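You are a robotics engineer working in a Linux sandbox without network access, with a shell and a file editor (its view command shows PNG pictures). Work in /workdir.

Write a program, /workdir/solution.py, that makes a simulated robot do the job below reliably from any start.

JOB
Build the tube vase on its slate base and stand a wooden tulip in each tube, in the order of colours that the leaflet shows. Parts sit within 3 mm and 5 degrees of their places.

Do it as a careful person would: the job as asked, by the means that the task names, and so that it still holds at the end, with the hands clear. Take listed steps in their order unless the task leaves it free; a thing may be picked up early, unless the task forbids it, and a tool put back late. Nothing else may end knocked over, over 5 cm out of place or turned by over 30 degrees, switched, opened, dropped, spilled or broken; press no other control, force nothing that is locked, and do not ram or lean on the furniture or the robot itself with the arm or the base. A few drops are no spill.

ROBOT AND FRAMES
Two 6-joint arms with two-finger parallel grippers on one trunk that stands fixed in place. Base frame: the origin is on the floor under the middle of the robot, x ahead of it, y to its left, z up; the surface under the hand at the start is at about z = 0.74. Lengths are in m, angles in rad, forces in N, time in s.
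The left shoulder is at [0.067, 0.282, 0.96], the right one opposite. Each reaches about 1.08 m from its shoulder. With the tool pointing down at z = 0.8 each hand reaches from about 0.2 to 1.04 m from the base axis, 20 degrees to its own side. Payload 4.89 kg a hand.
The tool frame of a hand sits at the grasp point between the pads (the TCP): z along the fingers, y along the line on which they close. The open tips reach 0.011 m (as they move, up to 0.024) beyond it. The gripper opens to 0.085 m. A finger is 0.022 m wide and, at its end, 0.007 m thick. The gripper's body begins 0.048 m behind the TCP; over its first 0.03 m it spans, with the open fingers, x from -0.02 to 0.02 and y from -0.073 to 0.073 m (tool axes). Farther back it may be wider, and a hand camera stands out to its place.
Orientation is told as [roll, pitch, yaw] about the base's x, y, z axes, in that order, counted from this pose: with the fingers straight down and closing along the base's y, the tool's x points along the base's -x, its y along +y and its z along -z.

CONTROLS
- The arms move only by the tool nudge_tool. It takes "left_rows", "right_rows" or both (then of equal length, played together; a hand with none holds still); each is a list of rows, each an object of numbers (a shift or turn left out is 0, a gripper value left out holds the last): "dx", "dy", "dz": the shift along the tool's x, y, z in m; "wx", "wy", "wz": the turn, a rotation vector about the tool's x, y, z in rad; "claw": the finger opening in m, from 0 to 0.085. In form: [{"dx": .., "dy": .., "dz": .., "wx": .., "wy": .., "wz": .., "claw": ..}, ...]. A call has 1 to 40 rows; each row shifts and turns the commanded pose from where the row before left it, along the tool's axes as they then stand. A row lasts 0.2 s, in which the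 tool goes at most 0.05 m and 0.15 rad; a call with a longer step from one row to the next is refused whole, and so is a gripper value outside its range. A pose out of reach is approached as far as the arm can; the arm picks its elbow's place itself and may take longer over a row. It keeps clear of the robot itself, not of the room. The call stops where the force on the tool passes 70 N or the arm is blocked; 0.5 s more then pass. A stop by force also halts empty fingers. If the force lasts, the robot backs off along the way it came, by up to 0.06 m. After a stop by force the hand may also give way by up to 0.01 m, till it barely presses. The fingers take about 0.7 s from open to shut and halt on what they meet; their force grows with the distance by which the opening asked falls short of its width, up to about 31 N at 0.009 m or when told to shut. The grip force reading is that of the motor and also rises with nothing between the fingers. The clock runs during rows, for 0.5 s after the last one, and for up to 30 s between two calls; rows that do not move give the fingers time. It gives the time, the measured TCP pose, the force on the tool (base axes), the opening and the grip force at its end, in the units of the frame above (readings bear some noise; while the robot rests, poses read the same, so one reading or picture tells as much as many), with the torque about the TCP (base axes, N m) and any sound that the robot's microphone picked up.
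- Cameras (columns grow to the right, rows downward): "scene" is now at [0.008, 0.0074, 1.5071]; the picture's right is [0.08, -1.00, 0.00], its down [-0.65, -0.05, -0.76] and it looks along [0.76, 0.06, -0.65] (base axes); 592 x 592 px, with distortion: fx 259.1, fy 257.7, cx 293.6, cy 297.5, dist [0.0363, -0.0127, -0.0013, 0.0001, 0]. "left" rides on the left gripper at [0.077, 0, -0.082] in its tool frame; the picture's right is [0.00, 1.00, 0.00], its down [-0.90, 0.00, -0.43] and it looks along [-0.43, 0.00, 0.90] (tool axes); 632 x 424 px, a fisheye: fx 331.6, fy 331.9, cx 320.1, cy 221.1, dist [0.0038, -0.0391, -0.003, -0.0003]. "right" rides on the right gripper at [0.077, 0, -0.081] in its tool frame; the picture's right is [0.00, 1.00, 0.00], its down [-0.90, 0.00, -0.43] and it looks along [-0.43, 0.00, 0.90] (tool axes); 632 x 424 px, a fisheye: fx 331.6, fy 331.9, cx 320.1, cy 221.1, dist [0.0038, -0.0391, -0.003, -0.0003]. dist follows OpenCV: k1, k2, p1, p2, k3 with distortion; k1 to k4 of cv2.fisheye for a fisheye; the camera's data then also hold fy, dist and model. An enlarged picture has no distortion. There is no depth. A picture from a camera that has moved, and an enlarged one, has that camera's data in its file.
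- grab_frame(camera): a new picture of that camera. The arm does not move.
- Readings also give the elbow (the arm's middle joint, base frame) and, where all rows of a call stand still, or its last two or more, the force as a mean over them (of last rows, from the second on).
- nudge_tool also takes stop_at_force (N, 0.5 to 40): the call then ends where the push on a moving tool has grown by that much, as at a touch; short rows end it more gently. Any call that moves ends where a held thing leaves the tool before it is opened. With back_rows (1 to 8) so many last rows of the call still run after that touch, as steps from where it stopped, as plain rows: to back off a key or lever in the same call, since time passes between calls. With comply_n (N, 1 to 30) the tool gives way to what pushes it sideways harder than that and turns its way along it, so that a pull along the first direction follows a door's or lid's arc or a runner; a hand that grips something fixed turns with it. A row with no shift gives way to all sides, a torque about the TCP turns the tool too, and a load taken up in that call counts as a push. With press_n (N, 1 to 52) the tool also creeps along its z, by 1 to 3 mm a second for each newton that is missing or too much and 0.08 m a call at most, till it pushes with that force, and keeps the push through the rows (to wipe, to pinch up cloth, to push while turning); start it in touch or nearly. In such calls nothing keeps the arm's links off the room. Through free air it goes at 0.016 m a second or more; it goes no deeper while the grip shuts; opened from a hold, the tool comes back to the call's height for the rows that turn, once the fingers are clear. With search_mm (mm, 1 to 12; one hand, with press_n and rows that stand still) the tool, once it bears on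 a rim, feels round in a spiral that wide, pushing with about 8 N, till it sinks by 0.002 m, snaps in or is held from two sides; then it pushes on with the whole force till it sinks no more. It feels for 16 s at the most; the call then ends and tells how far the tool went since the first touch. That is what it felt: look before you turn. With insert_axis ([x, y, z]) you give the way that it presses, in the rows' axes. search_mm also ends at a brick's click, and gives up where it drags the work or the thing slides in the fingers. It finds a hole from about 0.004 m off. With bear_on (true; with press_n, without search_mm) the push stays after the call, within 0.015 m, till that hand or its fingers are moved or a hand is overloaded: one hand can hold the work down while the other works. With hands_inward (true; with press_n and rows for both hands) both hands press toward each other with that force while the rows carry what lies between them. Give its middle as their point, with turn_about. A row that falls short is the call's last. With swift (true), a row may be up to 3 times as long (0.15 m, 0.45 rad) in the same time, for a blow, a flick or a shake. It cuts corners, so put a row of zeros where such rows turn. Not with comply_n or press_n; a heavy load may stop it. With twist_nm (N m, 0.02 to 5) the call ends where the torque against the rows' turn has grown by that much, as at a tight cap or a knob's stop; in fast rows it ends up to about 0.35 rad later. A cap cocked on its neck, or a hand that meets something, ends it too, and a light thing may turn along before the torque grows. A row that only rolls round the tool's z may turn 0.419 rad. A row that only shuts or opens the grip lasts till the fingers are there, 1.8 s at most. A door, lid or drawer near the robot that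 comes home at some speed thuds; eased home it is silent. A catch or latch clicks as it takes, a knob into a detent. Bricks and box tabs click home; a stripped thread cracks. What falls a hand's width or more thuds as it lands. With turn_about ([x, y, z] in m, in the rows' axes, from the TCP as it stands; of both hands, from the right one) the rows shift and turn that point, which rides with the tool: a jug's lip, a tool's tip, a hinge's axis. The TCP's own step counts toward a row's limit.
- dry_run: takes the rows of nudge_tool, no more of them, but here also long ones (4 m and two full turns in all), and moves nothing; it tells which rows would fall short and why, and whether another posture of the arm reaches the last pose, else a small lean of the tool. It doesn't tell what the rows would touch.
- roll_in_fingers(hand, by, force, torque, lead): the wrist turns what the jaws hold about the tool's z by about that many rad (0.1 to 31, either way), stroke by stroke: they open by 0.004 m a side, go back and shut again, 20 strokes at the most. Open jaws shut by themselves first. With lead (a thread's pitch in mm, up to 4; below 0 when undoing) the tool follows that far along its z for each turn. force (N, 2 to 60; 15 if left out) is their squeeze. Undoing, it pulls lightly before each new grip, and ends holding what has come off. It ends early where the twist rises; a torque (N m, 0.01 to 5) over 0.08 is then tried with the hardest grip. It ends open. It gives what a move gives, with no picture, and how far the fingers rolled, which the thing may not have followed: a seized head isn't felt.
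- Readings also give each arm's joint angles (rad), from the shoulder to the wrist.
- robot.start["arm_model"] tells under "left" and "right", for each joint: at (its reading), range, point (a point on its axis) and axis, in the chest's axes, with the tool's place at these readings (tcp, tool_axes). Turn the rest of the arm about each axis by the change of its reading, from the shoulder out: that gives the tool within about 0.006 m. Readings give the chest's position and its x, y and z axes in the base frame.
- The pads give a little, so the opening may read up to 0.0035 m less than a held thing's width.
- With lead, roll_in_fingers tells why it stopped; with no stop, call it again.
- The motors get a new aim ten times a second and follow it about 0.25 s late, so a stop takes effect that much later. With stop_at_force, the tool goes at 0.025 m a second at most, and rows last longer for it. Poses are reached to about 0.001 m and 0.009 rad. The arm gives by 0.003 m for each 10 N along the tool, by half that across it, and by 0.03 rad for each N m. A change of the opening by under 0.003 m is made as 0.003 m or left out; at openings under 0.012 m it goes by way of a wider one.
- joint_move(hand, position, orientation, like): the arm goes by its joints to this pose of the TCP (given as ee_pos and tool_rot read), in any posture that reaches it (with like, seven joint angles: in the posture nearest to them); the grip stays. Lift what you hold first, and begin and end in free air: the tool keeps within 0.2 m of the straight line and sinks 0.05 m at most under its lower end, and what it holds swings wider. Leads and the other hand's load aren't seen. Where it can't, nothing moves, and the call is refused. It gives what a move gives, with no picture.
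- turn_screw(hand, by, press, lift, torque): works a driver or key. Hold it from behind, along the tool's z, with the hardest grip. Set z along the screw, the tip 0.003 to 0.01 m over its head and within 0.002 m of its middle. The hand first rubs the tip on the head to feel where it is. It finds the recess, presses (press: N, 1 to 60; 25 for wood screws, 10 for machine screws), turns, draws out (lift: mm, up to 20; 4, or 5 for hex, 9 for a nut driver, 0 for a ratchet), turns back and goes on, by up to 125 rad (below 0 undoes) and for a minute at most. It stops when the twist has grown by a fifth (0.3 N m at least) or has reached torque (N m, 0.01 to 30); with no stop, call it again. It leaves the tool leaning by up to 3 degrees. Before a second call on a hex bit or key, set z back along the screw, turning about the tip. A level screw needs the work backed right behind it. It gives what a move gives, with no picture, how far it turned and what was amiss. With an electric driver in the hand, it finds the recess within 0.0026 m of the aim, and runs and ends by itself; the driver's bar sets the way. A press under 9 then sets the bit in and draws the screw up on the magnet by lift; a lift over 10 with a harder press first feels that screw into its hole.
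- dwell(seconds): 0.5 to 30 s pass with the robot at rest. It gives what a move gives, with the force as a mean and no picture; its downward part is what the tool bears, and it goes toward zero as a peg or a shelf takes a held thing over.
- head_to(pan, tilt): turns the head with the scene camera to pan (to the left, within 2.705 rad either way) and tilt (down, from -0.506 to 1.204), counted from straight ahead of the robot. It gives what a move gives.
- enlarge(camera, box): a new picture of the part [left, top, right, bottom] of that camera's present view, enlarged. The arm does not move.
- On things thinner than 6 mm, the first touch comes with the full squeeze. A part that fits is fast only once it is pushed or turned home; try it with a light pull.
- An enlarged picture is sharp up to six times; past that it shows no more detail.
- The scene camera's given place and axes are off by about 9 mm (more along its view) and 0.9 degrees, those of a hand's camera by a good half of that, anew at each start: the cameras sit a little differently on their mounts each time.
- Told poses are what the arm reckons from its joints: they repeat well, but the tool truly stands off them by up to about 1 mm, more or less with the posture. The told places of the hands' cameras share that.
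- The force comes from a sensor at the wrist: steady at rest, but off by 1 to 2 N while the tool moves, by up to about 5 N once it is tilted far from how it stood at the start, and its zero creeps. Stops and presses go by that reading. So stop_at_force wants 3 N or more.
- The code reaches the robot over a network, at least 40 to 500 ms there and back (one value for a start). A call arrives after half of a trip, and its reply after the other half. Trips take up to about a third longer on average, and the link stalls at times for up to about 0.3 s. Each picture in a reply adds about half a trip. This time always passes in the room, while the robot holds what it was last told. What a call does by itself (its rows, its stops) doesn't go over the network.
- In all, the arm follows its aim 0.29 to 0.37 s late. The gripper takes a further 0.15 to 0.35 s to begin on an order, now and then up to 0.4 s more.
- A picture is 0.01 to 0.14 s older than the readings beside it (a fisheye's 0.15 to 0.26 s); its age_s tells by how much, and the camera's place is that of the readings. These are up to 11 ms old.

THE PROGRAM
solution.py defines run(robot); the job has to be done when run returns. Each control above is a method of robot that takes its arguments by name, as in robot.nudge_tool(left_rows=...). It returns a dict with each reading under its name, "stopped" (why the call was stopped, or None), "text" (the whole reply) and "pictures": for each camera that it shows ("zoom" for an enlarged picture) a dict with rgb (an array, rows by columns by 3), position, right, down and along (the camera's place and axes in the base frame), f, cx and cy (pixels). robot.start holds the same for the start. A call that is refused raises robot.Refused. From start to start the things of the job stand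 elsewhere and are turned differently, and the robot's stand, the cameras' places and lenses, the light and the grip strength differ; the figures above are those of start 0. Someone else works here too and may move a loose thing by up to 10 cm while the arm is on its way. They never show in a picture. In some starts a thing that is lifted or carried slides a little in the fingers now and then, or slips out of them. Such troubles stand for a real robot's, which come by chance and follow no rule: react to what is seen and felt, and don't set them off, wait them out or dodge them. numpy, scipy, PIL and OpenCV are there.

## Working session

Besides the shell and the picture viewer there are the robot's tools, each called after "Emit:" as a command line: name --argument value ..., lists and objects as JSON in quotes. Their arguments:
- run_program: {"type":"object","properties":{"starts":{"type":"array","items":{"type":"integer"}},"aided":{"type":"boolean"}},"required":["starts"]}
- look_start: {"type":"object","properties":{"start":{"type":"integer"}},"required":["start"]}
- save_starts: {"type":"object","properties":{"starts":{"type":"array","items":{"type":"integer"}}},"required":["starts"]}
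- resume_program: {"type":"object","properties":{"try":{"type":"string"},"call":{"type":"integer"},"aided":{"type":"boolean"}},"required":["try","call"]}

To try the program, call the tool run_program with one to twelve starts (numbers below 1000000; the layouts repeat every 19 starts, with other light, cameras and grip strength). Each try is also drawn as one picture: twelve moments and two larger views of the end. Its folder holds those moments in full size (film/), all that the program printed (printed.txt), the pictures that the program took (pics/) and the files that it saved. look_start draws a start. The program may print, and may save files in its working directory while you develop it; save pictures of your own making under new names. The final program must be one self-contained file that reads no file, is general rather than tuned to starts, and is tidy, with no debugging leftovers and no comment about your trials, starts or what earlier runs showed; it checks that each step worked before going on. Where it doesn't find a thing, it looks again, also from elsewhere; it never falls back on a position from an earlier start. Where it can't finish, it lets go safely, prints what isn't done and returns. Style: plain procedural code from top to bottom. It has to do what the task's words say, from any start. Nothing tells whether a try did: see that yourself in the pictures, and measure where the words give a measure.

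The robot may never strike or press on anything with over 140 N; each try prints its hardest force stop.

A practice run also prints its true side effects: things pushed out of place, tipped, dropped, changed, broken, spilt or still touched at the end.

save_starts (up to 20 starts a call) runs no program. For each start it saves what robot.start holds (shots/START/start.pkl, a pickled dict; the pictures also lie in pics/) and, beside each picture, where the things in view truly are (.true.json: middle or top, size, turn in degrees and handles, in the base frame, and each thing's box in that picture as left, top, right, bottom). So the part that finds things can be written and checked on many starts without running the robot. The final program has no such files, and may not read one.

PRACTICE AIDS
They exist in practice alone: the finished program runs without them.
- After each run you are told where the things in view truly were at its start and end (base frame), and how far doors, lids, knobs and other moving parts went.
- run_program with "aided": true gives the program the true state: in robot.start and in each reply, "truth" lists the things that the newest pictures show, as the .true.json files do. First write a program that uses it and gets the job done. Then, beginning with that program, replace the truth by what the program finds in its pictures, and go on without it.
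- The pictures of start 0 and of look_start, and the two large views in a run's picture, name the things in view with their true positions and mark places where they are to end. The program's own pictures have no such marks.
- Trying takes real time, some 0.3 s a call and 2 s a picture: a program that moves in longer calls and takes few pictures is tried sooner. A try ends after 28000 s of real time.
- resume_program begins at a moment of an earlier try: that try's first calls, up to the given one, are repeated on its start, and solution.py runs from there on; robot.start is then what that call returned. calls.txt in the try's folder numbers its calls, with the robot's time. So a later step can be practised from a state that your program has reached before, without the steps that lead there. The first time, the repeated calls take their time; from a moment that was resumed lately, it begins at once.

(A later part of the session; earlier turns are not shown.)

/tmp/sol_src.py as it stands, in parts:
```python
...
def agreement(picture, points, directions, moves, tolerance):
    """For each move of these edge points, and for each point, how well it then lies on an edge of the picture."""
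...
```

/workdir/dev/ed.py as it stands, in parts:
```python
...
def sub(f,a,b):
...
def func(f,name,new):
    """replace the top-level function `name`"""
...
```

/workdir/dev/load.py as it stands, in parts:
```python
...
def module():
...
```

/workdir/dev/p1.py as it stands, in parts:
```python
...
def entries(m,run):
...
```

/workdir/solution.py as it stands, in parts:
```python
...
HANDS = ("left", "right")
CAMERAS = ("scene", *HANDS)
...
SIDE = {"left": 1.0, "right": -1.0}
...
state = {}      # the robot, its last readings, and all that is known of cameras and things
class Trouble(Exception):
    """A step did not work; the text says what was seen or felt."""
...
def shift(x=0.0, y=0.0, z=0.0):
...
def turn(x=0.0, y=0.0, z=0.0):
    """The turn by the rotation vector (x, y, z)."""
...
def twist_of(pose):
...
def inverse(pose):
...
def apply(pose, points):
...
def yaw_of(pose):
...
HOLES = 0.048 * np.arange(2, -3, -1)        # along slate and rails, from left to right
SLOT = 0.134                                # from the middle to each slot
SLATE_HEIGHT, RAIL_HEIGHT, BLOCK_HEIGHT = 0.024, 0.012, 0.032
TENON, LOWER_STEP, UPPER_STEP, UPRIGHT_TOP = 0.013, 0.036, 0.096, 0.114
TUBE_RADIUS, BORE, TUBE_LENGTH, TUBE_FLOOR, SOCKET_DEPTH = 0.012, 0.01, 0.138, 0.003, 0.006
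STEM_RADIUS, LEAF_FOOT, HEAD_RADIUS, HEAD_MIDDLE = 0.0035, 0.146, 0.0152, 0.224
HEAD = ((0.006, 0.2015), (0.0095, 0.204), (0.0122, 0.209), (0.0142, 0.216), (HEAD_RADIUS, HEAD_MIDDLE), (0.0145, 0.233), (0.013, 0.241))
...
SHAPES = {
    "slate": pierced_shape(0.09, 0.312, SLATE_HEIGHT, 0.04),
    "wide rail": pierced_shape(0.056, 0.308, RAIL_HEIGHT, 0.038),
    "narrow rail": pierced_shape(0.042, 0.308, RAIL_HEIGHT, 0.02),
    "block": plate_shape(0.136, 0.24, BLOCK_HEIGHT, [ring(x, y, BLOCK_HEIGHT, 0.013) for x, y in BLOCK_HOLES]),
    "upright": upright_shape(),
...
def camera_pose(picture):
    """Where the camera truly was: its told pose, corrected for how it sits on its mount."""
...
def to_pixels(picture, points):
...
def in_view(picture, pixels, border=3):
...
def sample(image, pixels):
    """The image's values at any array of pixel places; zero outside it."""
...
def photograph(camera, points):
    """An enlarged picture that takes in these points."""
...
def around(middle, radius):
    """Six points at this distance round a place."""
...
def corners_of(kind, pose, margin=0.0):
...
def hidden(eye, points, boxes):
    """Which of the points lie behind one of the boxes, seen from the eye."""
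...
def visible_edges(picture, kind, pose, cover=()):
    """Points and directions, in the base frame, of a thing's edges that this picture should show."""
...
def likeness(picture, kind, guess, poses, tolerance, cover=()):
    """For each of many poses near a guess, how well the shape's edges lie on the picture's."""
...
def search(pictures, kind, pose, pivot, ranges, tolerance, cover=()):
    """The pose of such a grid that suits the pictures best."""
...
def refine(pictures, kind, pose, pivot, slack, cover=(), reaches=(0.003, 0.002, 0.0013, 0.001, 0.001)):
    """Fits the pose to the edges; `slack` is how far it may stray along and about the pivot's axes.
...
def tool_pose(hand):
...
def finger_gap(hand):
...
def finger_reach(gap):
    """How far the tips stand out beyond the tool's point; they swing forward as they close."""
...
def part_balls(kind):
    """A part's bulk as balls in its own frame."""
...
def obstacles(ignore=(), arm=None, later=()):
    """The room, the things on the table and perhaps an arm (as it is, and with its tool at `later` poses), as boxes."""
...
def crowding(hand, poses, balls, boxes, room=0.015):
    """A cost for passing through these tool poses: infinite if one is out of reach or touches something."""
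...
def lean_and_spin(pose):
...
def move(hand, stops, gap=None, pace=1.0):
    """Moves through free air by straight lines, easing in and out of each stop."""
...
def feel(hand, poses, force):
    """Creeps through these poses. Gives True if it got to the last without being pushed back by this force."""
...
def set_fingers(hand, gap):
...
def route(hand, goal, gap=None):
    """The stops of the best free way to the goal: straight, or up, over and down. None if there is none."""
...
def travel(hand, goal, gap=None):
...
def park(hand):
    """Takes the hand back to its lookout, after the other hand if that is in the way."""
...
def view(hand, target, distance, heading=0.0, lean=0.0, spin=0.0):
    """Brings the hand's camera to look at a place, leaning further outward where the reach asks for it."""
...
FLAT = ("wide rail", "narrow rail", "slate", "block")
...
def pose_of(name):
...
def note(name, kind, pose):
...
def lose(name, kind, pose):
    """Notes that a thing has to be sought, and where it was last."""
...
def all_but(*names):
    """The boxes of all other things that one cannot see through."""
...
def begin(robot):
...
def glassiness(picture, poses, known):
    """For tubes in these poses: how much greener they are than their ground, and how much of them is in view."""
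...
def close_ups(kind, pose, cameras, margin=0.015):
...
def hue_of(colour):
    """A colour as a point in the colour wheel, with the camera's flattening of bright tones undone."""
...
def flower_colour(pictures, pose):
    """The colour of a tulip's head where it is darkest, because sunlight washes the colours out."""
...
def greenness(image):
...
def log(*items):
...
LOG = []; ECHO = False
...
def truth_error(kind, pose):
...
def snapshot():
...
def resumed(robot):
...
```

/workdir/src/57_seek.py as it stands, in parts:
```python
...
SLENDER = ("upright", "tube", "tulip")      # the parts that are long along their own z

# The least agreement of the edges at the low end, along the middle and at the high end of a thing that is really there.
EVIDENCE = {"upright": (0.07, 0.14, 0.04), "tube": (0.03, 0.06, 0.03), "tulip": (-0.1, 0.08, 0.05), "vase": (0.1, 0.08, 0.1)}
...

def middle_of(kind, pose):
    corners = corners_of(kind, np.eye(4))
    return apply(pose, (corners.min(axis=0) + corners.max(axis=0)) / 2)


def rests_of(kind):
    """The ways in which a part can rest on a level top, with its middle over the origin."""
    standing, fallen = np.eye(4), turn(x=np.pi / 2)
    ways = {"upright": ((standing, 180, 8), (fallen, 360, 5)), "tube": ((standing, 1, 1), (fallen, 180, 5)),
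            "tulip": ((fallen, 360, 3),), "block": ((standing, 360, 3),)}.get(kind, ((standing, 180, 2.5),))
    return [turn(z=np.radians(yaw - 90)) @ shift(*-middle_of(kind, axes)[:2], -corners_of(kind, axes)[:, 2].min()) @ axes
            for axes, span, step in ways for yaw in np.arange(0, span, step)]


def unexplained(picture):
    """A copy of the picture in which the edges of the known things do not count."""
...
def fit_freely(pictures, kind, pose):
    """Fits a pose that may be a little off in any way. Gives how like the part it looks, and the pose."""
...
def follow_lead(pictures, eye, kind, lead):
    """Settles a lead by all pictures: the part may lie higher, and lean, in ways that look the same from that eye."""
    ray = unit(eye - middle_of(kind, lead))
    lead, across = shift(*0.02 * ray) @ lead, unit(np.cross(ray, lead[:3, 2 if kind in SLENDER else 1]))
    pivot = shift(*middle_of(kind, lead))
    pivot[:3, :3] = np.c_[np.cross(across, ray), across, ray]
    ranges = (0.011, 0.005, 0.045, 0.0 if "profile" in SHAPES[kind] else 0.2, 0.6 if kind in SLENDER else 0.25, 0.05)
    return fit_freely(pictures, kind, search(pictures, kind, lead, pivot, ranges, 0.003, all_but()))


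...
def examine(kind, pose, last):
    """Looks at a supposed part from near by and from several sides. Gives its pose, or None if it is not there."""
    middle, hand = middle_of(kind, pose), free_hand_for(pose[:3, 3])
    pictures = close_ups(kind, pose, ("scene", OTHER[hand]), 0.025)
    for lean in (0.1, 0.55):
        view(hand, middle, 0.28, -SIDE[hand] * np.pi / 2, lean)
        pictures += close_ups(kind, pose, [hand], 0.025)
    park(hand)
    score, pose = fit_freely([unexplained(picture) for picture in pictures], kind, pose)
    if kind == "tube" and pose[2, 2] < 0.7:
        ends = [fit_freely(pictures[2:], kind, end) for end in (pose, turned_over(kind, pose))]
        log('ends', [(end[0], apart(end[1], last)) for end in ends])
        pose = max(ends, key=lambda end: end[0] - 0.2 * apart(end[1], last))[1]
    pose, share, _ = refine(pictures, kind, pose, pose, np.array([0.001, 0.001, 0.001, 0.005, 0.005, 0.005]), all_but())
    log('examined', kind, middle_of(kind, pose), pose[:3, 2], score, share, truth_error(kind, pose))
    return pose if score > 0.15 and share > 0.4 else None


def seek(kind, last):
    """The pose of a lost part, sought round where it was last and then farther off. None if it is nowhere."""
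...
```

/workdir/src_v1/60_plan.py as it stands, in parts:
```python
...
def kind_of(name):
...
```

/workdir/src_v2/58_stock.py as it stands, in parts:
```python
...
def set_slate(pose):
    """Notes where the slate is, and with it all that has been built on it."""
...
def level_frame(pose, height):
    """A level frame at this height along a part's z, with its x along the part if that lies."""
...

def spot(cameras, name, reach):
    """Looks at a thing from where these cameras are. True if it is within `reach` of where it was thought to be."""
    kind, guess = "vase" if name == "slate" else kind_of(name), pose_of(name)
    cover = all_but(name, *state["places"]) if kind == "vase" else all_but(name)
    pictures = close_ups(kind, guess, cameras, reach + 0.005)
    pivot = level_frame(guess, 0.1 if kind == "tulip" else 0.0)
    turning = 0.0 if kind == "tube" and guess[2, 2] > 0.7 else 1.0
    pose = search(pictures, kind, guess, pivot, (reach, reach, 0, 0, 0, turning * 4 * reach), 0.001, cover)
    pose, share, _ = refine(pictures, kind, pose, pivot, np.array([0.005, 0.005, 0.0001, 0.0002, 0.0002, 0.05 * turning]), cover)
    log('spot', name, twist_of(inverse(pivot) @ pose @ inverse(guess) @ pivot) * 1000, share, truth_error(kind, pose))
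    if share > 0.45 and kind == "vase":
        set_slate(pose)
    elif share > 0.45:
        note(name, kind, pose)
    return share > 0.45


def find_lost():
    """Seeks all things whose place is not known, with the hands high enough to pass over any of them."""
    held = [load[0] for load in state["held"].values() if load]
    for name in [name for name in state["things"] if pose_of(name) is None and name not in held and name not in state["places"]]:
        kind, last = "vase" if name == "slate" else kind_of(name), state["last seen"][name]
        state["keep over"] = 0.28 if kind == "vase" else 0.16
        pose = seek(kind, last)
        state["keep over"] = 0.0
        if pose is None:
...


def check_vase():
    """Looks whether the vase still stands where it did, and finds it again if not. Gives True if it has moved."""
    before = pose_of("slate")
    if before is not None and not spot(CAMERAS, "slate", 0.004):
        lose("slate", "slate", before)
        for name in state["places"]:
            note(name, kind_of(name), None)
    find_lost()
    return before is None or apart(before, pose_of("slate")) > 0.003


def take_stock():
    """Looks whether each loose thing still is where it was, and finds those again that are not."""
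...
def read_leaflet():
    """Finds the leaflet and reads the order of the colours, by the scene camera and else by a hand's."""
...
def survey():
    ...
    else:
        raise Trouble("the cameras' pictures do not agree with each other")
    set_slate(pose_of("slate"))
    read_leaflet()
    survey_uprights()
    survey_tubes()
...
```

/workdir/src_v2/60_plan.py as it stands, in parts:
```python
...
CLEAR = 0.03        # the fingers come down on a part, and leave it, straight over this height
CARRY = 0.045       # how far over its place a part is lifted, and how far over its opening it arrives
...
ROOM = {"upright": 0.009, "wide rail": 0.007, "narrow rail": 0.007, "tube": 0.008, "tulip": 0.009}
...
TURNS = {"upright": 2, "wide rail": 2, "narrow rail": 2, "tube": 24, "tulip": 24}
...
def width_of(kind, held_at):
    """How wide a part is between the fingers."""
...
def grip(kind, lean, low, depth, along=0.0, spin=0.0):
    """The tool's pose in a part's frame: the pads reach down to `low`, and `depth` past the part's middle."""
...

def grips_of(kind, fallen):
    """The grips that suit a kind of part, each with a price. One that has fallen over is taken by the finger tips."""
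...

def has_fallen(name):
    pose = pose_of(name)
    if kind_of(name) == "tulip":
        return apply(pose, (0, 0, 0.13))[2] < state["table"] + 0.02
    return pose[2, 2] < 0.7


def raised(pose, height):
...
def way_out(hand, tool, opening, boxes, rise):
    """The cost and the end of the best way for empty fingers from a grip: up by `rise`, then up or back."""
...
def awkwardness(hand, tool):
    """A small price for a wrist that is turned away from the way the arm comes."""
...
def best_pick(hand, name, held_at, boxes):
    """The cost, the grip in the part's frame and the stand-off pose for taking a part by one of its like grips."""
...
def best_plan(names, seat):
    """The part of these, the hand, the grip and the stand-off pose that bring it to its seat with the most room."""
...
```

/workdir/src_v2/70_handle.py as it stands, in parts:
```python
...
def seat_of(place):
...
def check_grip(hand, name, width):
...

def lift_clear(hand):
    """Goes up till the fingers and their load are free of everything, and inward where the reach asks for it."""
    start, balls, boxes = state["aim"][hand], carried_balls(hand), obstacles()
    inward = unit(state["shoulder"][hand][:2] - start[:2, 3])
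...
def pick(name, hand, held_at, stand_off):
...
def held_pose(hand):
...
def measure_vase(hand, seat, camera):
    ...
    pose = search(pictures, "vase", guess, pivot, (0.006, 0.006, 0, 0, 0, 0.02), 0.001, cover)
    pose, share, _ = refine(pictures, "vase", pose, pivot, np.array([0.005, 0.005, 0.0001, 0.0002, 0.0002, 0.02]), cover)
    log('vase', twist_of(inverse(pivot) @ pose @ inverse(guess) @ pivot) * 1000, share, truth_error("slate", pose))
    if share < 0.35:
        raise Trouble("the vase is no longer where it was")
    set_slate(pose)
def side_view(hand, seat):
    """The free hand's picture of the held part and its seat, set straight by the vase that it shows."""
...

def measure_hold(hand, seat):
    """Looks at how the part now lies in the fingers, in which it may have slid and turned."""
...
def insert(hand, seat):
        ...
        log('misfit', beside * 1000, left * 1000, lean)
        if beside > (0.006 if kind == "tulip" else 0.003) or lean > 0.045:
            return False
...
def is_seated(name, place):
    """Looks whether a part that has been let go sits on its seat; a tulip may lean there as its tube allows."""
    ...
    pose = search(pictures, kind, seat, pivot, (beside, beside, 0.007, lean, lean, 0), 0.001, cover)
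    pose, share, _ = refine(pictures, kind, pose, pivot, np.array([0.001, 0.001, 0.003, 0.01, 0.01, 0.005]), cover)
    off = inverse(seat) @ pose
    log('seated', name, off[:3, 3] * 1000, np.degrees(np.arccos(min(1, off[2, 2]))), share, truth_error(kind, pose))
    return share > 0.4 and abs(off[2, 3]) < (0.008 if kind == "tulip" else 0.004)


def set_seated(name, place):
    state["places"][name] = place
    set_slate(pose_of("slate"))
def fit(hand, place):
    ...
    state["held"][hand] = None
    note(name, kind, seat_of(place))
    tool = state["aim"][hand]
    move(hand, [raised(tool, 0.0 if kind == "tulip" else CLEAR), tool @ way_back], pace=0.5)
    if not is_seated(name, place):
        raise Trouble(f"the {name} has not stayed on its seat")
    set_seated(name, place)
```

```bash
cd /workdir/dev && cat > /tmp/e.py <<'P'
from ed import *
import re
f='/workdir/src/57_seek.py'; s=open(f).read()
a=s.index('# The least agreement'); b=s.index('def middle_of')
s=s[:a]+'''# What pictures show at the least of a thing that is really there: the agreement of the edges at its low end,
# along its middle and at its high end, and its tint.
EVIDENCE = {"upright": (0.06, 0.13, 0.03, 0), "tube": (0.02, 0.05, 0.02, 0.1), "tulip": (-0.1, 0.07, 0.04, 0.42),
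            "slate": (0.07, 0.07, 0.07, 0), "vase": (0.09, 0.08, 0.09, 0)}


def long_axis(kind):
    return 2 if kind in SLENDER else 1


def tints_of(picture, kind, pose, cover):
    """How green a tube, or a tulip's stem, looks in this pose, at as many places as are in view."""
    if kind == "tube":
        score, share = glassiness(picture, pose[None], [])
        return [score[0] / max(share[0], 0.1)] * int(20 * share[0])
    stem = apply(pose, [(0, 0, z) for z in np.arange(0.003, HEAD[0][1], 0.003)])
    pixels = to_pixels(picture, stem)
    shown = in_view(picture, pixels) & ~hidden(camera_pose(picture)[:3, 3], stem, picture["cover"] + list(cover))
    return list(greenness(sample(picture["image"], pixels))[shown])


def is_there(pictures, kind, pose, cover):
    """True if the pictures show a thing in this pose. Its ends count for themselves, as the rest looks the same if it shifts."""
    ends, found = corners_of(kind, np.eye(4))[:, long_axis(kind)], [[], [], [], []]
    for picture in pictures:
        points, directions = visible_edges(picture, kind, pose, cover)
        if len(points) >= 10:
            sections = np.digitize((apply(inverse(pose), points)[:, long_axis(kind)] - ends.min()) / np.ptp(ends), (0.18, 0.8))
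            for section, value in zip(sections, agreement(picture, points, directions, np.eye(4)[None], 0.001)[0]):
                found[section].append(value)
        if kind in ("tube", "tulip"):
            found[3] += tints_of(picture, kind, pose, cover)
    margins = [np.mean(values) - least for values, least in zip(found, EVIDENCE.get(kind, (0.13,) * 4)) if len(values) >= 15]
    log('   there', kind, min(margins, default=-1), [round(np.mean(v), 2) if v else 0 for v in found], [len(v) for v in found])
    return len(margins) > 0 and min(margins) > 0


'''+s[b:]
s=s.replace('''    standing, fallen = np.eye(4), turn(x=np.pi / 2)
    ways = {"upright": ((standing, 180, 8), (fallen, 360, 5)), "tube": ((standing, 1, 1), (fallen, 180, 5)),
            "tulip": ((fallen, 360, 3),), "block": ((standing, 360, 3),)}.get(kind, ((standing, 180, 2.5),))
    return [turn(z=np.radians(yaw - 90)) @ shift(*-middle_of(kind, axes)[:2], -corners_of(kind, axes)[:, 2].min()) @ axes
            for axes, span, step in ways for yaw in np.arange(0, span, step)]
''','''    standing, fallen = np.eye(4), turn(x=np.pi / 2)
    ways = {"upright": ((standing, 180, 8), (fallen, 360, 5)), "tube": ((standing, 1, 1), (fallen, 180, 5)),
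            "tulip": ((turn(x=1.515), 360, 3),), "block": ((standing, 360, 3),)}.get(kind, ((standing, 180, 2.5),))
    if step is not None:
        ways = [(axes, 360, step) for axes, _, _ in ways]
    return [turn(z=np.radians(yaw - 90)) @ shift(*-middle_of(kind, axes)[:2], -corners_of(kind, axes)[:, 2].min()) @ axes
            for axes, span, step in ways for yaw in np.arange(0, span, step)]
''').replace('''def rests_of(kind):
    """The ways in which a part can rest on a level top, with its middle over the origin."""''','''def rests_of(kind, step=None):
    """The ways in which a part can rest on a level top, with its middle over the origin: all that look different, or one every `step` degrees."""''')
s=s.replace('lead[:3, 2 if kind in SLENDER else 1]','lead[:3, long_axis(kind)]')
s=s.replace('''    pose, share, _ = refine(pictures, kind, pose, pose, np.array([0.001, 0.001, 0.001, 0.005, 0.005, 0.005]), all_but())
    log('examined', kind, middle_of(kind, pose), pose[:3, 2], score, share, truth_error(kind, pose))
    return pose if score > 0.15 and share > 0.4 else None''','''    pose, _, _ = refine(pictures, kind, pose, pose, np.array([0.001, 0.001, 0.001, 0.005, 0.005, 0.005]), all_but())
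    log('examined', kind, middle_of(kind, pose), pose[:3, 2], score, truth_error(kind, pose))
    return pose if score > 0.1 and is_there(pictures, kind, pose, all_but()) else None''')
open(f,'w').write(s.rstrip('\n')+'\n')

# stock
func('58_stock.py','spot','''
def spot(cameras, name, reach):
    """Looks at a thing from where these cameras are. True if it is within `reach` of where it was thought to be."""
    kind, guess = "vase" if name == "slate" else kind_of(name), pose_of(name)
    cover = all_but(name, *state["places"]) if kind == "vase" else all_but(name)
    pictures = close_ups(kind, guess, cameras, reach + 0.005)
    pivot = level_frame(guess, 0.1 if kind == "tulip" else 0.0)
    turning = 0.0 if kind == "tube" and guess[2, 2] > 0.7 else 1.0
    pose = search(pictures, kind, guess, pivot, (reach, reach, 0, 0, 0, turning * 4 * reach), 0.001, cover)
    pose, _, _ = refine(pictures, kind, pose, pivot, np.array([0.005, 0.005, 0.0001, 0.0002, 0.0002, 0.05 * turning]), cover)
    log('spot', name, twist_of(inverse(pivot) @ pose @ inverse(guess) @ pivot) * 1000, truth_error(kind, pose))
    if not (is_there(pictures, kind, pose, cover) or kind == "vase" and is_there(pictures, name, pose, all_but(name))):
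        return False
    if kind == "vase":
        set_slate(pose)
    else:
        note(name, kind, pose)
    return True
''')
func('58_stock.py','find_lost','''
def find_again(name):
    """Seeks a thing whose place is not known, with the hands high enough to pass over it."""
    kind = "vase" if name == "slate" else kind_of(name)
    state["keep over"] = 0.28 if kind == "vase" else 0.16
    pose = seek(kind, state["last seen"][name])
    state["keep over"] = 0.0
    if pose is None:
        raise Trouble(f"the {name} cannot be found")
    if kind == "vase":
        set_slate(shift(*pose[:2, 3], state["table"]) @ turn(z=(yaw_of(pose) + np.pi / 2) % np.pi - np.pi / 2))
    else:
        note(name, kind, pose)
    if kind == "tulip":
        state["colours"][name] = flower_colour(close_ups(kind, pose, ("scene", "left")), pose)


def find_lost():
    for name in state["things"]:
        if pose_of(name) is None:
            find_again(name)
''')
func('58_stock.py','check_vase','''
def check_vase():
    """Looks whether the vase still stands where it did, and finds it again if not."""
    if pose_of("slate") is not None and not spot(CAMERAS, "slate", 0.004):
        lose("slate", "slate", pose_of("slate"))
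        for name in state["places"]:
            note(name, kind_of(name), None)
    if pose_of("slate") is None:
        find_again("slate")
''')
sub('58_stock.py','''    set_slate(pose_of("slate"))
    read_leaflet()''','''    set_slate(pose_of("slate"))
    state["near bound"] = min(corners_of(name, pose_of(name))[:, 0].min() for name in FLAT)
    read_leaflet()''')

# planning
func('60_plan.py','grips_of','''
def tip_grip(kind, lean, low):
    """A grip by the very tips, for a part that lies on the table."""
    past = {"upright": 0.004, "tube": 0.0095, "tulip": 0.006}[kind]
    return grip(kind, lean, low, (past - 0.011 * abs(np.cos(lean))) / abs(np.sin(lean)), spin=np.pi / 2 * (kind == "upright"))


def grips_of(kind, fallen):
    """The grips by which a kind of part can be brought to its seat, each with a price."""
    if fallen:
        low, best = {"upright": (0.06, 1.0), "tube": (TUBE_LENGTH - 0.021, 0.9), "tulip": (LEAF_FOOT - 0.025, 1.35)}[kind]
        return [(tip_grip(kind, side * lean, low), 0.5 * abs(lean - best) + 0.2 * (side < 0))
                for lean in (0.9, 1.05, 1.2, 1.35, 1.5) for side in (1, -1)]
    if kind == "upright":
        return [(grip(kind, lean, low, 0.014), 0.3 * abs(lean - 0.5) + price)
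                for lean in (-0.3, 0.0, 0.25, 0.5, 0.7, 0.9, 1.1) for low, price in ((0.064, 0.0), (0.078, 0.15))]
    if kind == "tube":
        return [(grip(kind, lean, TUBE_LENGTH - 0.021, 0.009), 0.5 * abs(lean - 0.7)) for lean in (0.0, 0.3, 0.5, 0.7, 0.9, 1.1)]
    if kind == "tulip":
        return [(grip(kind, lean, LEAF_FOOT - 0.025, 0.009), 0.5 * abs(lean - 1.3)) for lean in (1.05, 1.2, 1.35, 1.5)]
    return [(grip(kind, lean, 0.002, 0.005, along, np.pi / 2), abs(lean - 0.1) + 12 * abs(along))
            for lean in (-0.4, -0.2, 0.0, 0.2, 0.4, 0.6) for along in (0.0, -0.024, 0.024, -0.05, 0.05)]
''')
func('60_plan.py','has_fallen','''
def has_fallen(name):
    pose = pose_of(name)
    if kind_of(name) == "tulip":
        return apply(pose, (0, 0, 0.13))[2] < state["table"] + 0.024
    return kind_of(name) in SLENDER and pose[2, 2] < 0.7
''')
open('/workdir/src/60_plan.py','a').write('''

def best_rescue(names):
    """A plan for merely getting hold of one of these parts, where none can go straight to its seat."""
    kind, options = kind_of(names[0]), [(np.inf, None)]
    lows = {"upright": (0.042, 0.066), "tube": (0.005, 0.03, 0.06, 0.09, 0.115), "tulip": (0.04, 0.08, 0.12)}.get(kind, ())
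    for name, hand, low, slant, side in itertools.product(names, HANDS, lows, np.arange(-0.9, 1.0, 0.3), (1, -1)):
        cost, turned, stand_off = best_pick(hand, name, tip_grip(kind, side * (np.pi / 2 + slant), low), obstacles([name]))
        options.append((cost + 0.3 * abs(slant) + 3 * abs(low - np.mean(lows)), (name, hand, turned, stand_off)))
    log('rescue', min(option[0] for option in options))
    return min(options, key=lambda option: option[0])[1]


def free_spots():
    """Places on the table where the kit lay, before the block and the slate, and on top of these two."""
    tops = [apply(pose_of(name), (0, 0, SHAPES[name]["height"])) for name in ("block", "slate") if pose_of(name) is not None]
    return tops + [np.array([state["near bound"] + ahead, y, state["table"]]) for ahead in (0.03, 0.08, 0.13)
                   for y in np.arange(tops[0][1] - 0.05, tops[-1][1] + 0.11, 0.05)]


def ways_to_rest(hand):
    """The poses of the held part and of the tool for putting it down, the best first. A tulip that has swung in
    the fingers may come down head first, so that the table turns it back."""
    name, hold = state["held"][hand]
    kind, boxes, origin = kind_of(name), obstacles(), state["taken from"][name]
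    opening, load, pinch = finger_gap(hand) + 2 * ROOM[kind], part_balls(kind), shift(z=finger_reach(finger_gap(hand)) - 0.01)
    options = [(way_out(hand, origin @ inverse(hold), opening, boxes, CLEAR)[0] - 3, origin, origin @ inverse(hold))]
    for rest, swing in itertools.product(rests_of(kind, 30), (0.0, -0.3, 0.3, -0.6, 0.6) if kind == "tulip" else (0.0,)):
        turned = pinch @ turn(y=swing) @ inverse(pinch) @ hold
        spins = [rest @ turn(z=2 * np.pi * step / TURNS[kind]) for step in range(TURNS[kind])]
        rest = min(spins, key=lambda pose: round((pose @ inverse(turned))[2, 2], 3))
        balls, best = np.c_[apply(turned, load[:, :3]), load[:, 3]], (np.inf, None, None)
        for part in [shift(*spot) @ rest for spot in free_spots()]:
            tool = part @ inverse(turned)
            cost = 3 * abs(swing) + awkwardness(hand, tool) + 0.5 * (part[2, 2] < 0.7)
            if cost < best[0] and tool[2, 2] < -0.3 and corners_of(kind, part)[:, 0].min() > state["near bound"] - 0.005:
                cost += crowding(hand, [raised(tool, 0.008)], balls, boxes, room=0.03)
                if cost < best[0]:
                    best = min(best, (cost + way_out(hand, tool, opening, boxes, CLEAR)[0], part, tool), key=lambda option: option[0])
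        options.append(best)
    log('rests', sorted(round(option[0], 1) for option in options)[:12])
    return [option[1:] for option in sorted(options, key=lambda option: option[0]) if option[0] < np.inf]
''')

# handling
sub('70_handle.py','''    lift_clear(hand)
    check_grip(hand, name, width_of(kind, held_at))
''','''    lift_clear(hand)
    measure_hold(hand)
''')
sub('70_handle.py','''    pose, share, _ = refine(pictures, "vase", pose, pivot, np.array([0.005, 0.005, 0.0001, 0.0002, 0.0002, 0.02]), cover)
    log('vase', twist_of(inverse(pivot) @ pose @ inverse(guess) @ pivot) * 1000, share, truth_error("slate", pose))
    if share < 0.35:
        raise Trouble("the vase is no longer where it was")''','''    pose, _, _ = refine(pictures, "vase", pose, pivot, np.array([0.005, 0.005, 0.0001, 0.0002, 0.0002, 0.02]), cover)
    log('vase', twist_of(inverse(pivot) @ pose @ inverse(guess) @ pivot) * 1000, truth_error("slate", pose))
    if not is_there(pictures, "vase", pose, cover):
        raise Trouble("the vase no longer stands as it did")''')
func('70_handle.py','measure_hold','''
def find_hold(hand):
    """Seeks a part that has swung or slid far in the fingers, and notes how it lies there if it is found."""
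    name, hold = state["held"][hand]
    kind, tool = kind_of(name), tool_pose(hand)
    pivot = tool @ shift(z=finger_reach(finger_gap(hand)) - 0.01) @ turn(y=np.arctan2(*hold[[0, 2], long_axis(kind)]))
    pictures = [unexplained(photograph(camera, around(pivot[:3, 3], 0.18))) for camera in CAMERAS]
    fits = []
    for swung in [pivot @ turn(y=swing) for swing in np.arange(-1.8, 1.9, 0.3)]:
        guess = swung @ inverse(pivot) @ tool @ hold
        fits.append(fit_freely(pictures, kind, search(pictures, kind, guess, swung, (0.012, 0, 0.11, 0, 0.16, 0), 0.003, all_but())))
    score, pose = max(fits, key=lambda fit: fit[0])
    log('far hold', twist_of(inverse(pivot) @ pose @ inverse(tool @ hold) @ pivot) * 1000, [round(fit[0], 2) for fit in fits], truth_error(kind, pose))
    if is_there(pictures, kind, pose, all_but()):
        state["held"][hand] = (name, inverse(tool) @ pose)


def measure_hold(hand, seat=None):
    """Looks at how the part now lies in the fingers, in which it may have slid and turned."""
    name, hold = state["held"][hand]
    kind, tool, cover = kind_of(name), tool_pose(hand), all_but(name)
    guess, width = tool @ hold, width_of(kind, inverse(hold))
    check_grip(hand, name, width)
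    pictures = close_ups(kind, guess, CAMERAS if seat is None else [hand], 0.025) + ([] if seat is None else [side_view(hand, seat)])
    pivot = shift(*apply(tool, (0, 0, finger_reach(width) - 0.01))) @ turn(z=yaw_of(tool @ turn(z=np.pi / 2)) - np.pi / 2)
    fits = []
    for ranges, favour in (((0.002, 0, 0.002, 0, 0.02, 0), 1.15), ((0.01, 0, 0.006 if "rail" in kind else 0.028, 0, 0.3, 0), 1.0)):
        pose = search(pictures, kind, guess, pivot, ranges, 0.001, cover)
        pose, _, _ = refine(pictures, kind, pose, pivot, np.array([0.002, 0.001, 0.002, 0.003, 0.02, 0.003]), cover)
        fits.append((favour * sum(likeness(picture, kind, pose, pose[None], 0.0007, cover)[0] for picture in pictures), pose))
    _, pose = max(fits, key=lambda fit: fit[0])
    log('hold', name, twist_of(inverse(pivot) @ pose @ inverse(guess) @ pivot) * 1000, [fit[0] for fit in fits], truth_error(kind, guess), truth_error(kind, pose))
    if not is_there(pictures, kind, pose, cover):
        find_hold(hand)
        raise Trouble(f"the {name} does not lie in the fingers as it should")
    state["held"][hand] = (name, inverse(tool) @ pose)
''')
sub('70_handle.py','''        if beside > (0.006 if kind == "tulip" else 0.003) or lean > 0.045:''','''        if max(beside, -left) > (0.007 if kind == "tulip" else 0.003) or lean > 0.045:''')
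sub('70_handle.py','''    pose, share, _ = refine(pictures, kind, pose, pivot, np.array([0.001, 0.001, 0.003, 0.01, 0.01, 0.005]), cover)
    off = inverse(seat) @ pose
    log('seated', name, off[:3, 3] * 1000, np.degrees(np.arccos(min(1, off[2, 2]))), share, truth_error(kind, pose))
    return share > 0.4 and abs(off[2, 3]) < (0.008 if kind == "tulip" else 0.004)''','''    pose, _, _ = refine(pictures, kind, pose, pivot, np.array([0.001, 0.001, 0.003, 0.01, 0.01, 0.005]), cover)
    off = inverse(seat) @ pose
    log('seated', name, off[:3, 3] * 1000, np.degrees(np.arccos(min(1, off[2, 2]))), truth_error(kind, pose))
    return abs(off[2, 3]) < (0.008 if kind == "tulip" else 0.004) and is_there(pictures, kind, pose, cover)''')
sub('70_handle.py','''    note(name, kind, seat_of(place))
    tool''','''    set_seated(name, place)
    tool''')
sub('70_handle.py','''        raise Trouble(f"the {name} has not stayed on its seat")
    set_seated(name, place)
''','''        raise Trouble(f"the {name} has not stayed on its seat")
''')
P
PYTHONPATH=. python /tmp/e.py
cat > ../src/80_run.py <<'P'
# ---------------------------------------------------------------------------------------------
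# The steps, and going on after one went wrong
# ---------------------------------------------------------------------------------------------

# The leaflet's steps: what they are called, the kind of part, and its place in the slate's frame.
ORDINALS = ("first", "second", "third", "fourth", "fifth")
STEPS = ([(f"the {side} upright", "upright", shift(0, SIDE[side] * SLOT, SLATE_HEIGHT)) for side in HANDS]
         + [("the wide rail", "wide rail", shift(z=SLATE_HEIGHT + LOWER_STEP)),
            ("the narrow rail", "narrow rail", shift(z=SLATE_HEIGHT + UPPER_STEP))]
         + [(f"the {ordinal} tube from the left", "tube", shift(0, y, SLATE_HEIGHT - SOCKET_DEPTH))
            for ordinal, y in zip(ORDINALS, HOLES)]
         + [(f"the {ordinal} tulip from the right", "tulip", shift(0, y, SLATE_HEIGHT - SOCKET_DEPTH + TUBE_FLOOR))
            for ordinal, y in zip(ORDINALS, HOLES[::-1])])


def open_steps():
    return [step for step in STEPS if not any(np.allclose(step[2], place) for place in state["places"].values())]


def parts_for(kind, place):
    """The loose parts that may go to a place. The tulips are shared out by how their colours match the leaflet's."""
    names = [name for name in state["things"] if kind_of(name) == kind and name not in state["places"]]
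    if kind != "tulip":
        return names
    tubes = [other[1, 3] for _, other_kind, other in open_steps() if other_kind == kind]
    dots = [state["wanted"][np.abs(HOLES - y).argmin()] for y in tubes]
    unlike = [[np.sum((hue_of(dot) - hue_of(state["colours"][name])) ** 2) for name in names] for dot in dots]
    return [names[linear_sum_assignment(unlike)[1][tubes.index(place[1, 3])]]]


def put_down(hand):
    """Puts the held part down: where it came from if it can be taken from there again, else on free ground."""
    name = state["held"][hand][0]
    kind, ways = kind_of(name), []
    seat = seat_of(next(place for _, other, place in open_steps() if other == kind))
    for rest, tool in ways_to_rest(hand)[:12]:
        over = [height for height in (CARRY, 0.08, 0.12) if route(hand, raised(tool, height)) is not None]
        note(name, kind, rest)
        usable = bool(over) and best_plan([name], seat) is not None
        note(name, kind, None)
        if usable or over and not ways:
            ways = [(rest, tool, over[0])]
        if usable:
            break
    drop = corners_of(kind, held_pose(hand))[:, 2].min() - state["table"]
    rest, tool, height = ways[0] if ways else (raised(held_pose(hand), -drop), raised(state["aim"][hand], -drop), None)
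    log('put down', name, middle_of(kind, rest), rest[:3, 2], lean_and_spin(tool), height)
    if ways:
        travel(hand, raised(tool, height))
    feel(hand, [raised(tool, level) for level in (*np.arange(height or drop, 0.007, -0.004), *np.arange(0.006, -0.003, -0.001))], 7)
    set_fingers(hand, finger_gap(hand) + 2 * ROOM[kind])
    state["held"][hand] = None
    note(name, kind, rest)
    move(hand, [raised(state["aim"][hand], CLEAR)], pace=0.4)
    lift_clear(hand)


def clear_hands():
    """Lets things come to rest, notes what has left the fingers, puts down what has not, and parks both hands."""
    state["readings"] = state["robot"].dwell(seconds=1.5)
    for hand in HANDS:
        state["aim"][hand] = tool_pose(hand)
        if state["held"][hand]:
            set_fingers(hand, 0.0)
        if state["held"][hand] and finger_gap(hand) < 0.003:
            name = state["held"][hand][0]
            lose(name, kind_of(name), held_pose(hand))
            state["held"][hand] = None
        if finger_gap(hand) < 0.08:
            lift_clear(hand)
    for hand in sorted(HANDS, key=lambda hand: state["held"][hand] is not None):
        if state["held"][hand]:
            put_down(hand)
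        park(hand)


def check_seats():
    """Looks at the seats that were filled last, down to a part that is there, and at the next for parts that slid in."""
    borne = None
    for name, place in reversed(list(state["places"].items())):
        if borne in (None, kind_of(name)):
            if is_seated(name, place):
                borne = kind_of(name)
            else:
                del state["places"][name]
                lose(name, kind_of(name), seat_of(place))
    set_slate(pose_of("slate"))
    for _, kind, place in open_steps():
        for name in [name for name in parts_for(kind, place) if pose_of(name) is None][:1]:
            if is_seated(name, place):
                set_seated(name, place)


def add_part(kind, place):
    """Brings a part to its place, or first to where it can be taken better."""
    names = parts_for(kind, place)
    plan = best_plan(names, seat_of(place))
    if plan is not None:
        pick(*plan)
        return fit(plan[1], place)
    plan = best_rescue(names)
    if plan is None:
        raise Trouble(f"no hand can take a {kind} where it lies")
    pick(*plan)
    put_down(plan[1])


def build():
    """Does the steps in their order. After trouble, and at the end, it looks how things stand."""
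    unsure = False
    for _ in range(len(STEPS) + 16):
        try:
            if unsure or not open_steps():
                clear_hands()
                check_vase()
                check_seats()
                take_stock()
                unsure = False
                if not open_steps():
                    return
            snapshot()  # dev
            add_part(*open_steps()[0][1:])
        except Trouble as trouble:
            log('TROUBLE', str(trouble))
            print(f"Trouble: {trouble}.")
            unsure = True
    clear_hands()


def run(robot):
    try:
        if not resumed(robot):  # dev
            begin(robot)
            survey()
        set_slate(pose_of("slate"))  # dev
        build()
    except (Trouble, robot.Refused) as trouble:
        print(f"Stopped: {trouble}.")
    undone = [title for title, _, _ in open_steps()]
    print("Not done: " + ", ".join(undone) + "." if undone else "The vase is built and the tulips stand in the leaflet's order.")
P
cd /workdir && sh dev/build.sh && python -m pyflakes solution.py 2>&1 | head; cd dev; cat > p4.py <<'P'
from p1 import *
def go(run):
    m=module(); m.ECHO=False; R=[]; rng=np.random.default_rng(1)
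    for e,P in entries(m,run):
        kind=e['kind']
        if run=='018_start39' and e['call']>310: continue
        ok=m.is_there(P,kind,e['pose'],e['cover']); R.append((e['tag'],kind,'true' if e['dist']<6.5 else 'real',run,e['call'],float(m.LOG[-1].split('[')[0].split()[-1]),m.LOG[-1]))
        if kind=='vase':
            cov=e['cover']+[(e['pose']@m.shift(*b[:3]),b[3:6],b[6]) for b in m.SHAPES['vase']['boxes'][:-1]]
            ok=m.is_there(P,'slate',e['pose'],cov); R.append((e['tag'],'slate','true',run,e['call'],float(m.LOG[-1].split('[')[0].split()[-1]),m.LOG[-1]))
    return R
if __name__=='__main__':
    cv2.setNumThreads(1)
    R=sum(mp.Pool(2).map(go,sys.argv[1:]),[])
    for r in R:
        if (r[2]=='true' and r[5]<0.045) or r[2]=='real' and r[5]>-0.06: print(r[:5],r[6][11:])
P
OMP_NUM_THREADS=1 timeout 570 python p4.py 018_start0 018_start39 018_start44 018_start80
```

```text
python3.13: No module named pyflakes
('measure_vase', 'slate', 'true', '018_start0', 185)  slate -1 [0 0 0 0] [0 0 0 0]
('measure_vase', 'slate', 'true', '018_start0', 301)  slate 0.03367 [0.01 0.12 0.1 0] [8 139 70 0]
('measure_vase', 'slate', 'true', '018_start0', 338)  slate 0.03482 [0 0.15 0.1 0] [0 164 44 0]
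('measure_vase', 'slate', 'true', '018_start0', 376)  slate 0.02415 [0.23 0.09 0.2 0] [2 182 68 0]
('measure_vase', 'slate', 'true', '018_start0', 527)  slate 0.01941 [0.16 0.09 0.2 0] [64 49 19 0]
('measure_vase', 'vase', 'true', '018_start39', 200)  vase -0.0603 [0.19 0.14 0.03 0] [26 118 238 0]
('measure_vase', 'vase', 'true', '018_start39', 207)  vase -0.03632 [0.4 0.12 0.05 0] [34 101 250 0]
('spot', 'vase', 'true', '018_start39', 229)  vase -0.03101 [0.28 0.19 0.06 0] [1033 713 820 0]
('spot', 'tube', 'true', '018_start39', 250)  tube 0.04475 [0.08 0.09 0.13 0.66] [258 132 270 60]
('measure_vase', 'vase', 'true', '018_start39', 302)  vase -0.05361 [0.35 0.26 0.04 0] [242 146 63 0]
('measure_vase', 'slate', 'true', '018_start44', 190)  slate -1 [0 0 0 0] [0 0 0 0]
('measure_vase', 'slate', 'true', '018_start44', 268)  slate 0.04373 [0 0.13 0.11 0] [0 111 72 0]
('measure_vase', 'slate', 'true', '018_start44', 305)  slate 0.04246 [0.18 0.16 0.11 0] [15 143 72 0]
('measure_vase', 'slate', 'true', '018_start44', 342)  slate 0.007994 [0.18 0.15 0.08 0] [4 167 54 0]
('measure_vase', 'slate', 'true', '018_start80', 185)  slate -1 [0 0 0 0] [0 0 0 0]
('measure_vase', 'slate', 'true', '018_start80', 226)  slate -0.08218 [0 -0.01 0.13 0] [0 54 66 0]
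('measure_vase', 'slate', 'true', '018_start80', 262)  slate 0.0314 [0 0.16 0.1 0] [0 100 70 0]
('measure_vase', 'slate', 'true', '018_start80', 297)  slate 0.01949 [0.2 0.12 0.09 0] [8 139 70 0]
('measure_vase', 'slate', 'true', '018_start80', 332)  slate 0.01441 [0 0.08 0.11 0] [0 164 52 0]
('measure_vase', 'slate', 'true', '018_start80', 369)  slate 0.0385 [0.39 0.11 0.24 0] [1 180 68 0]
```

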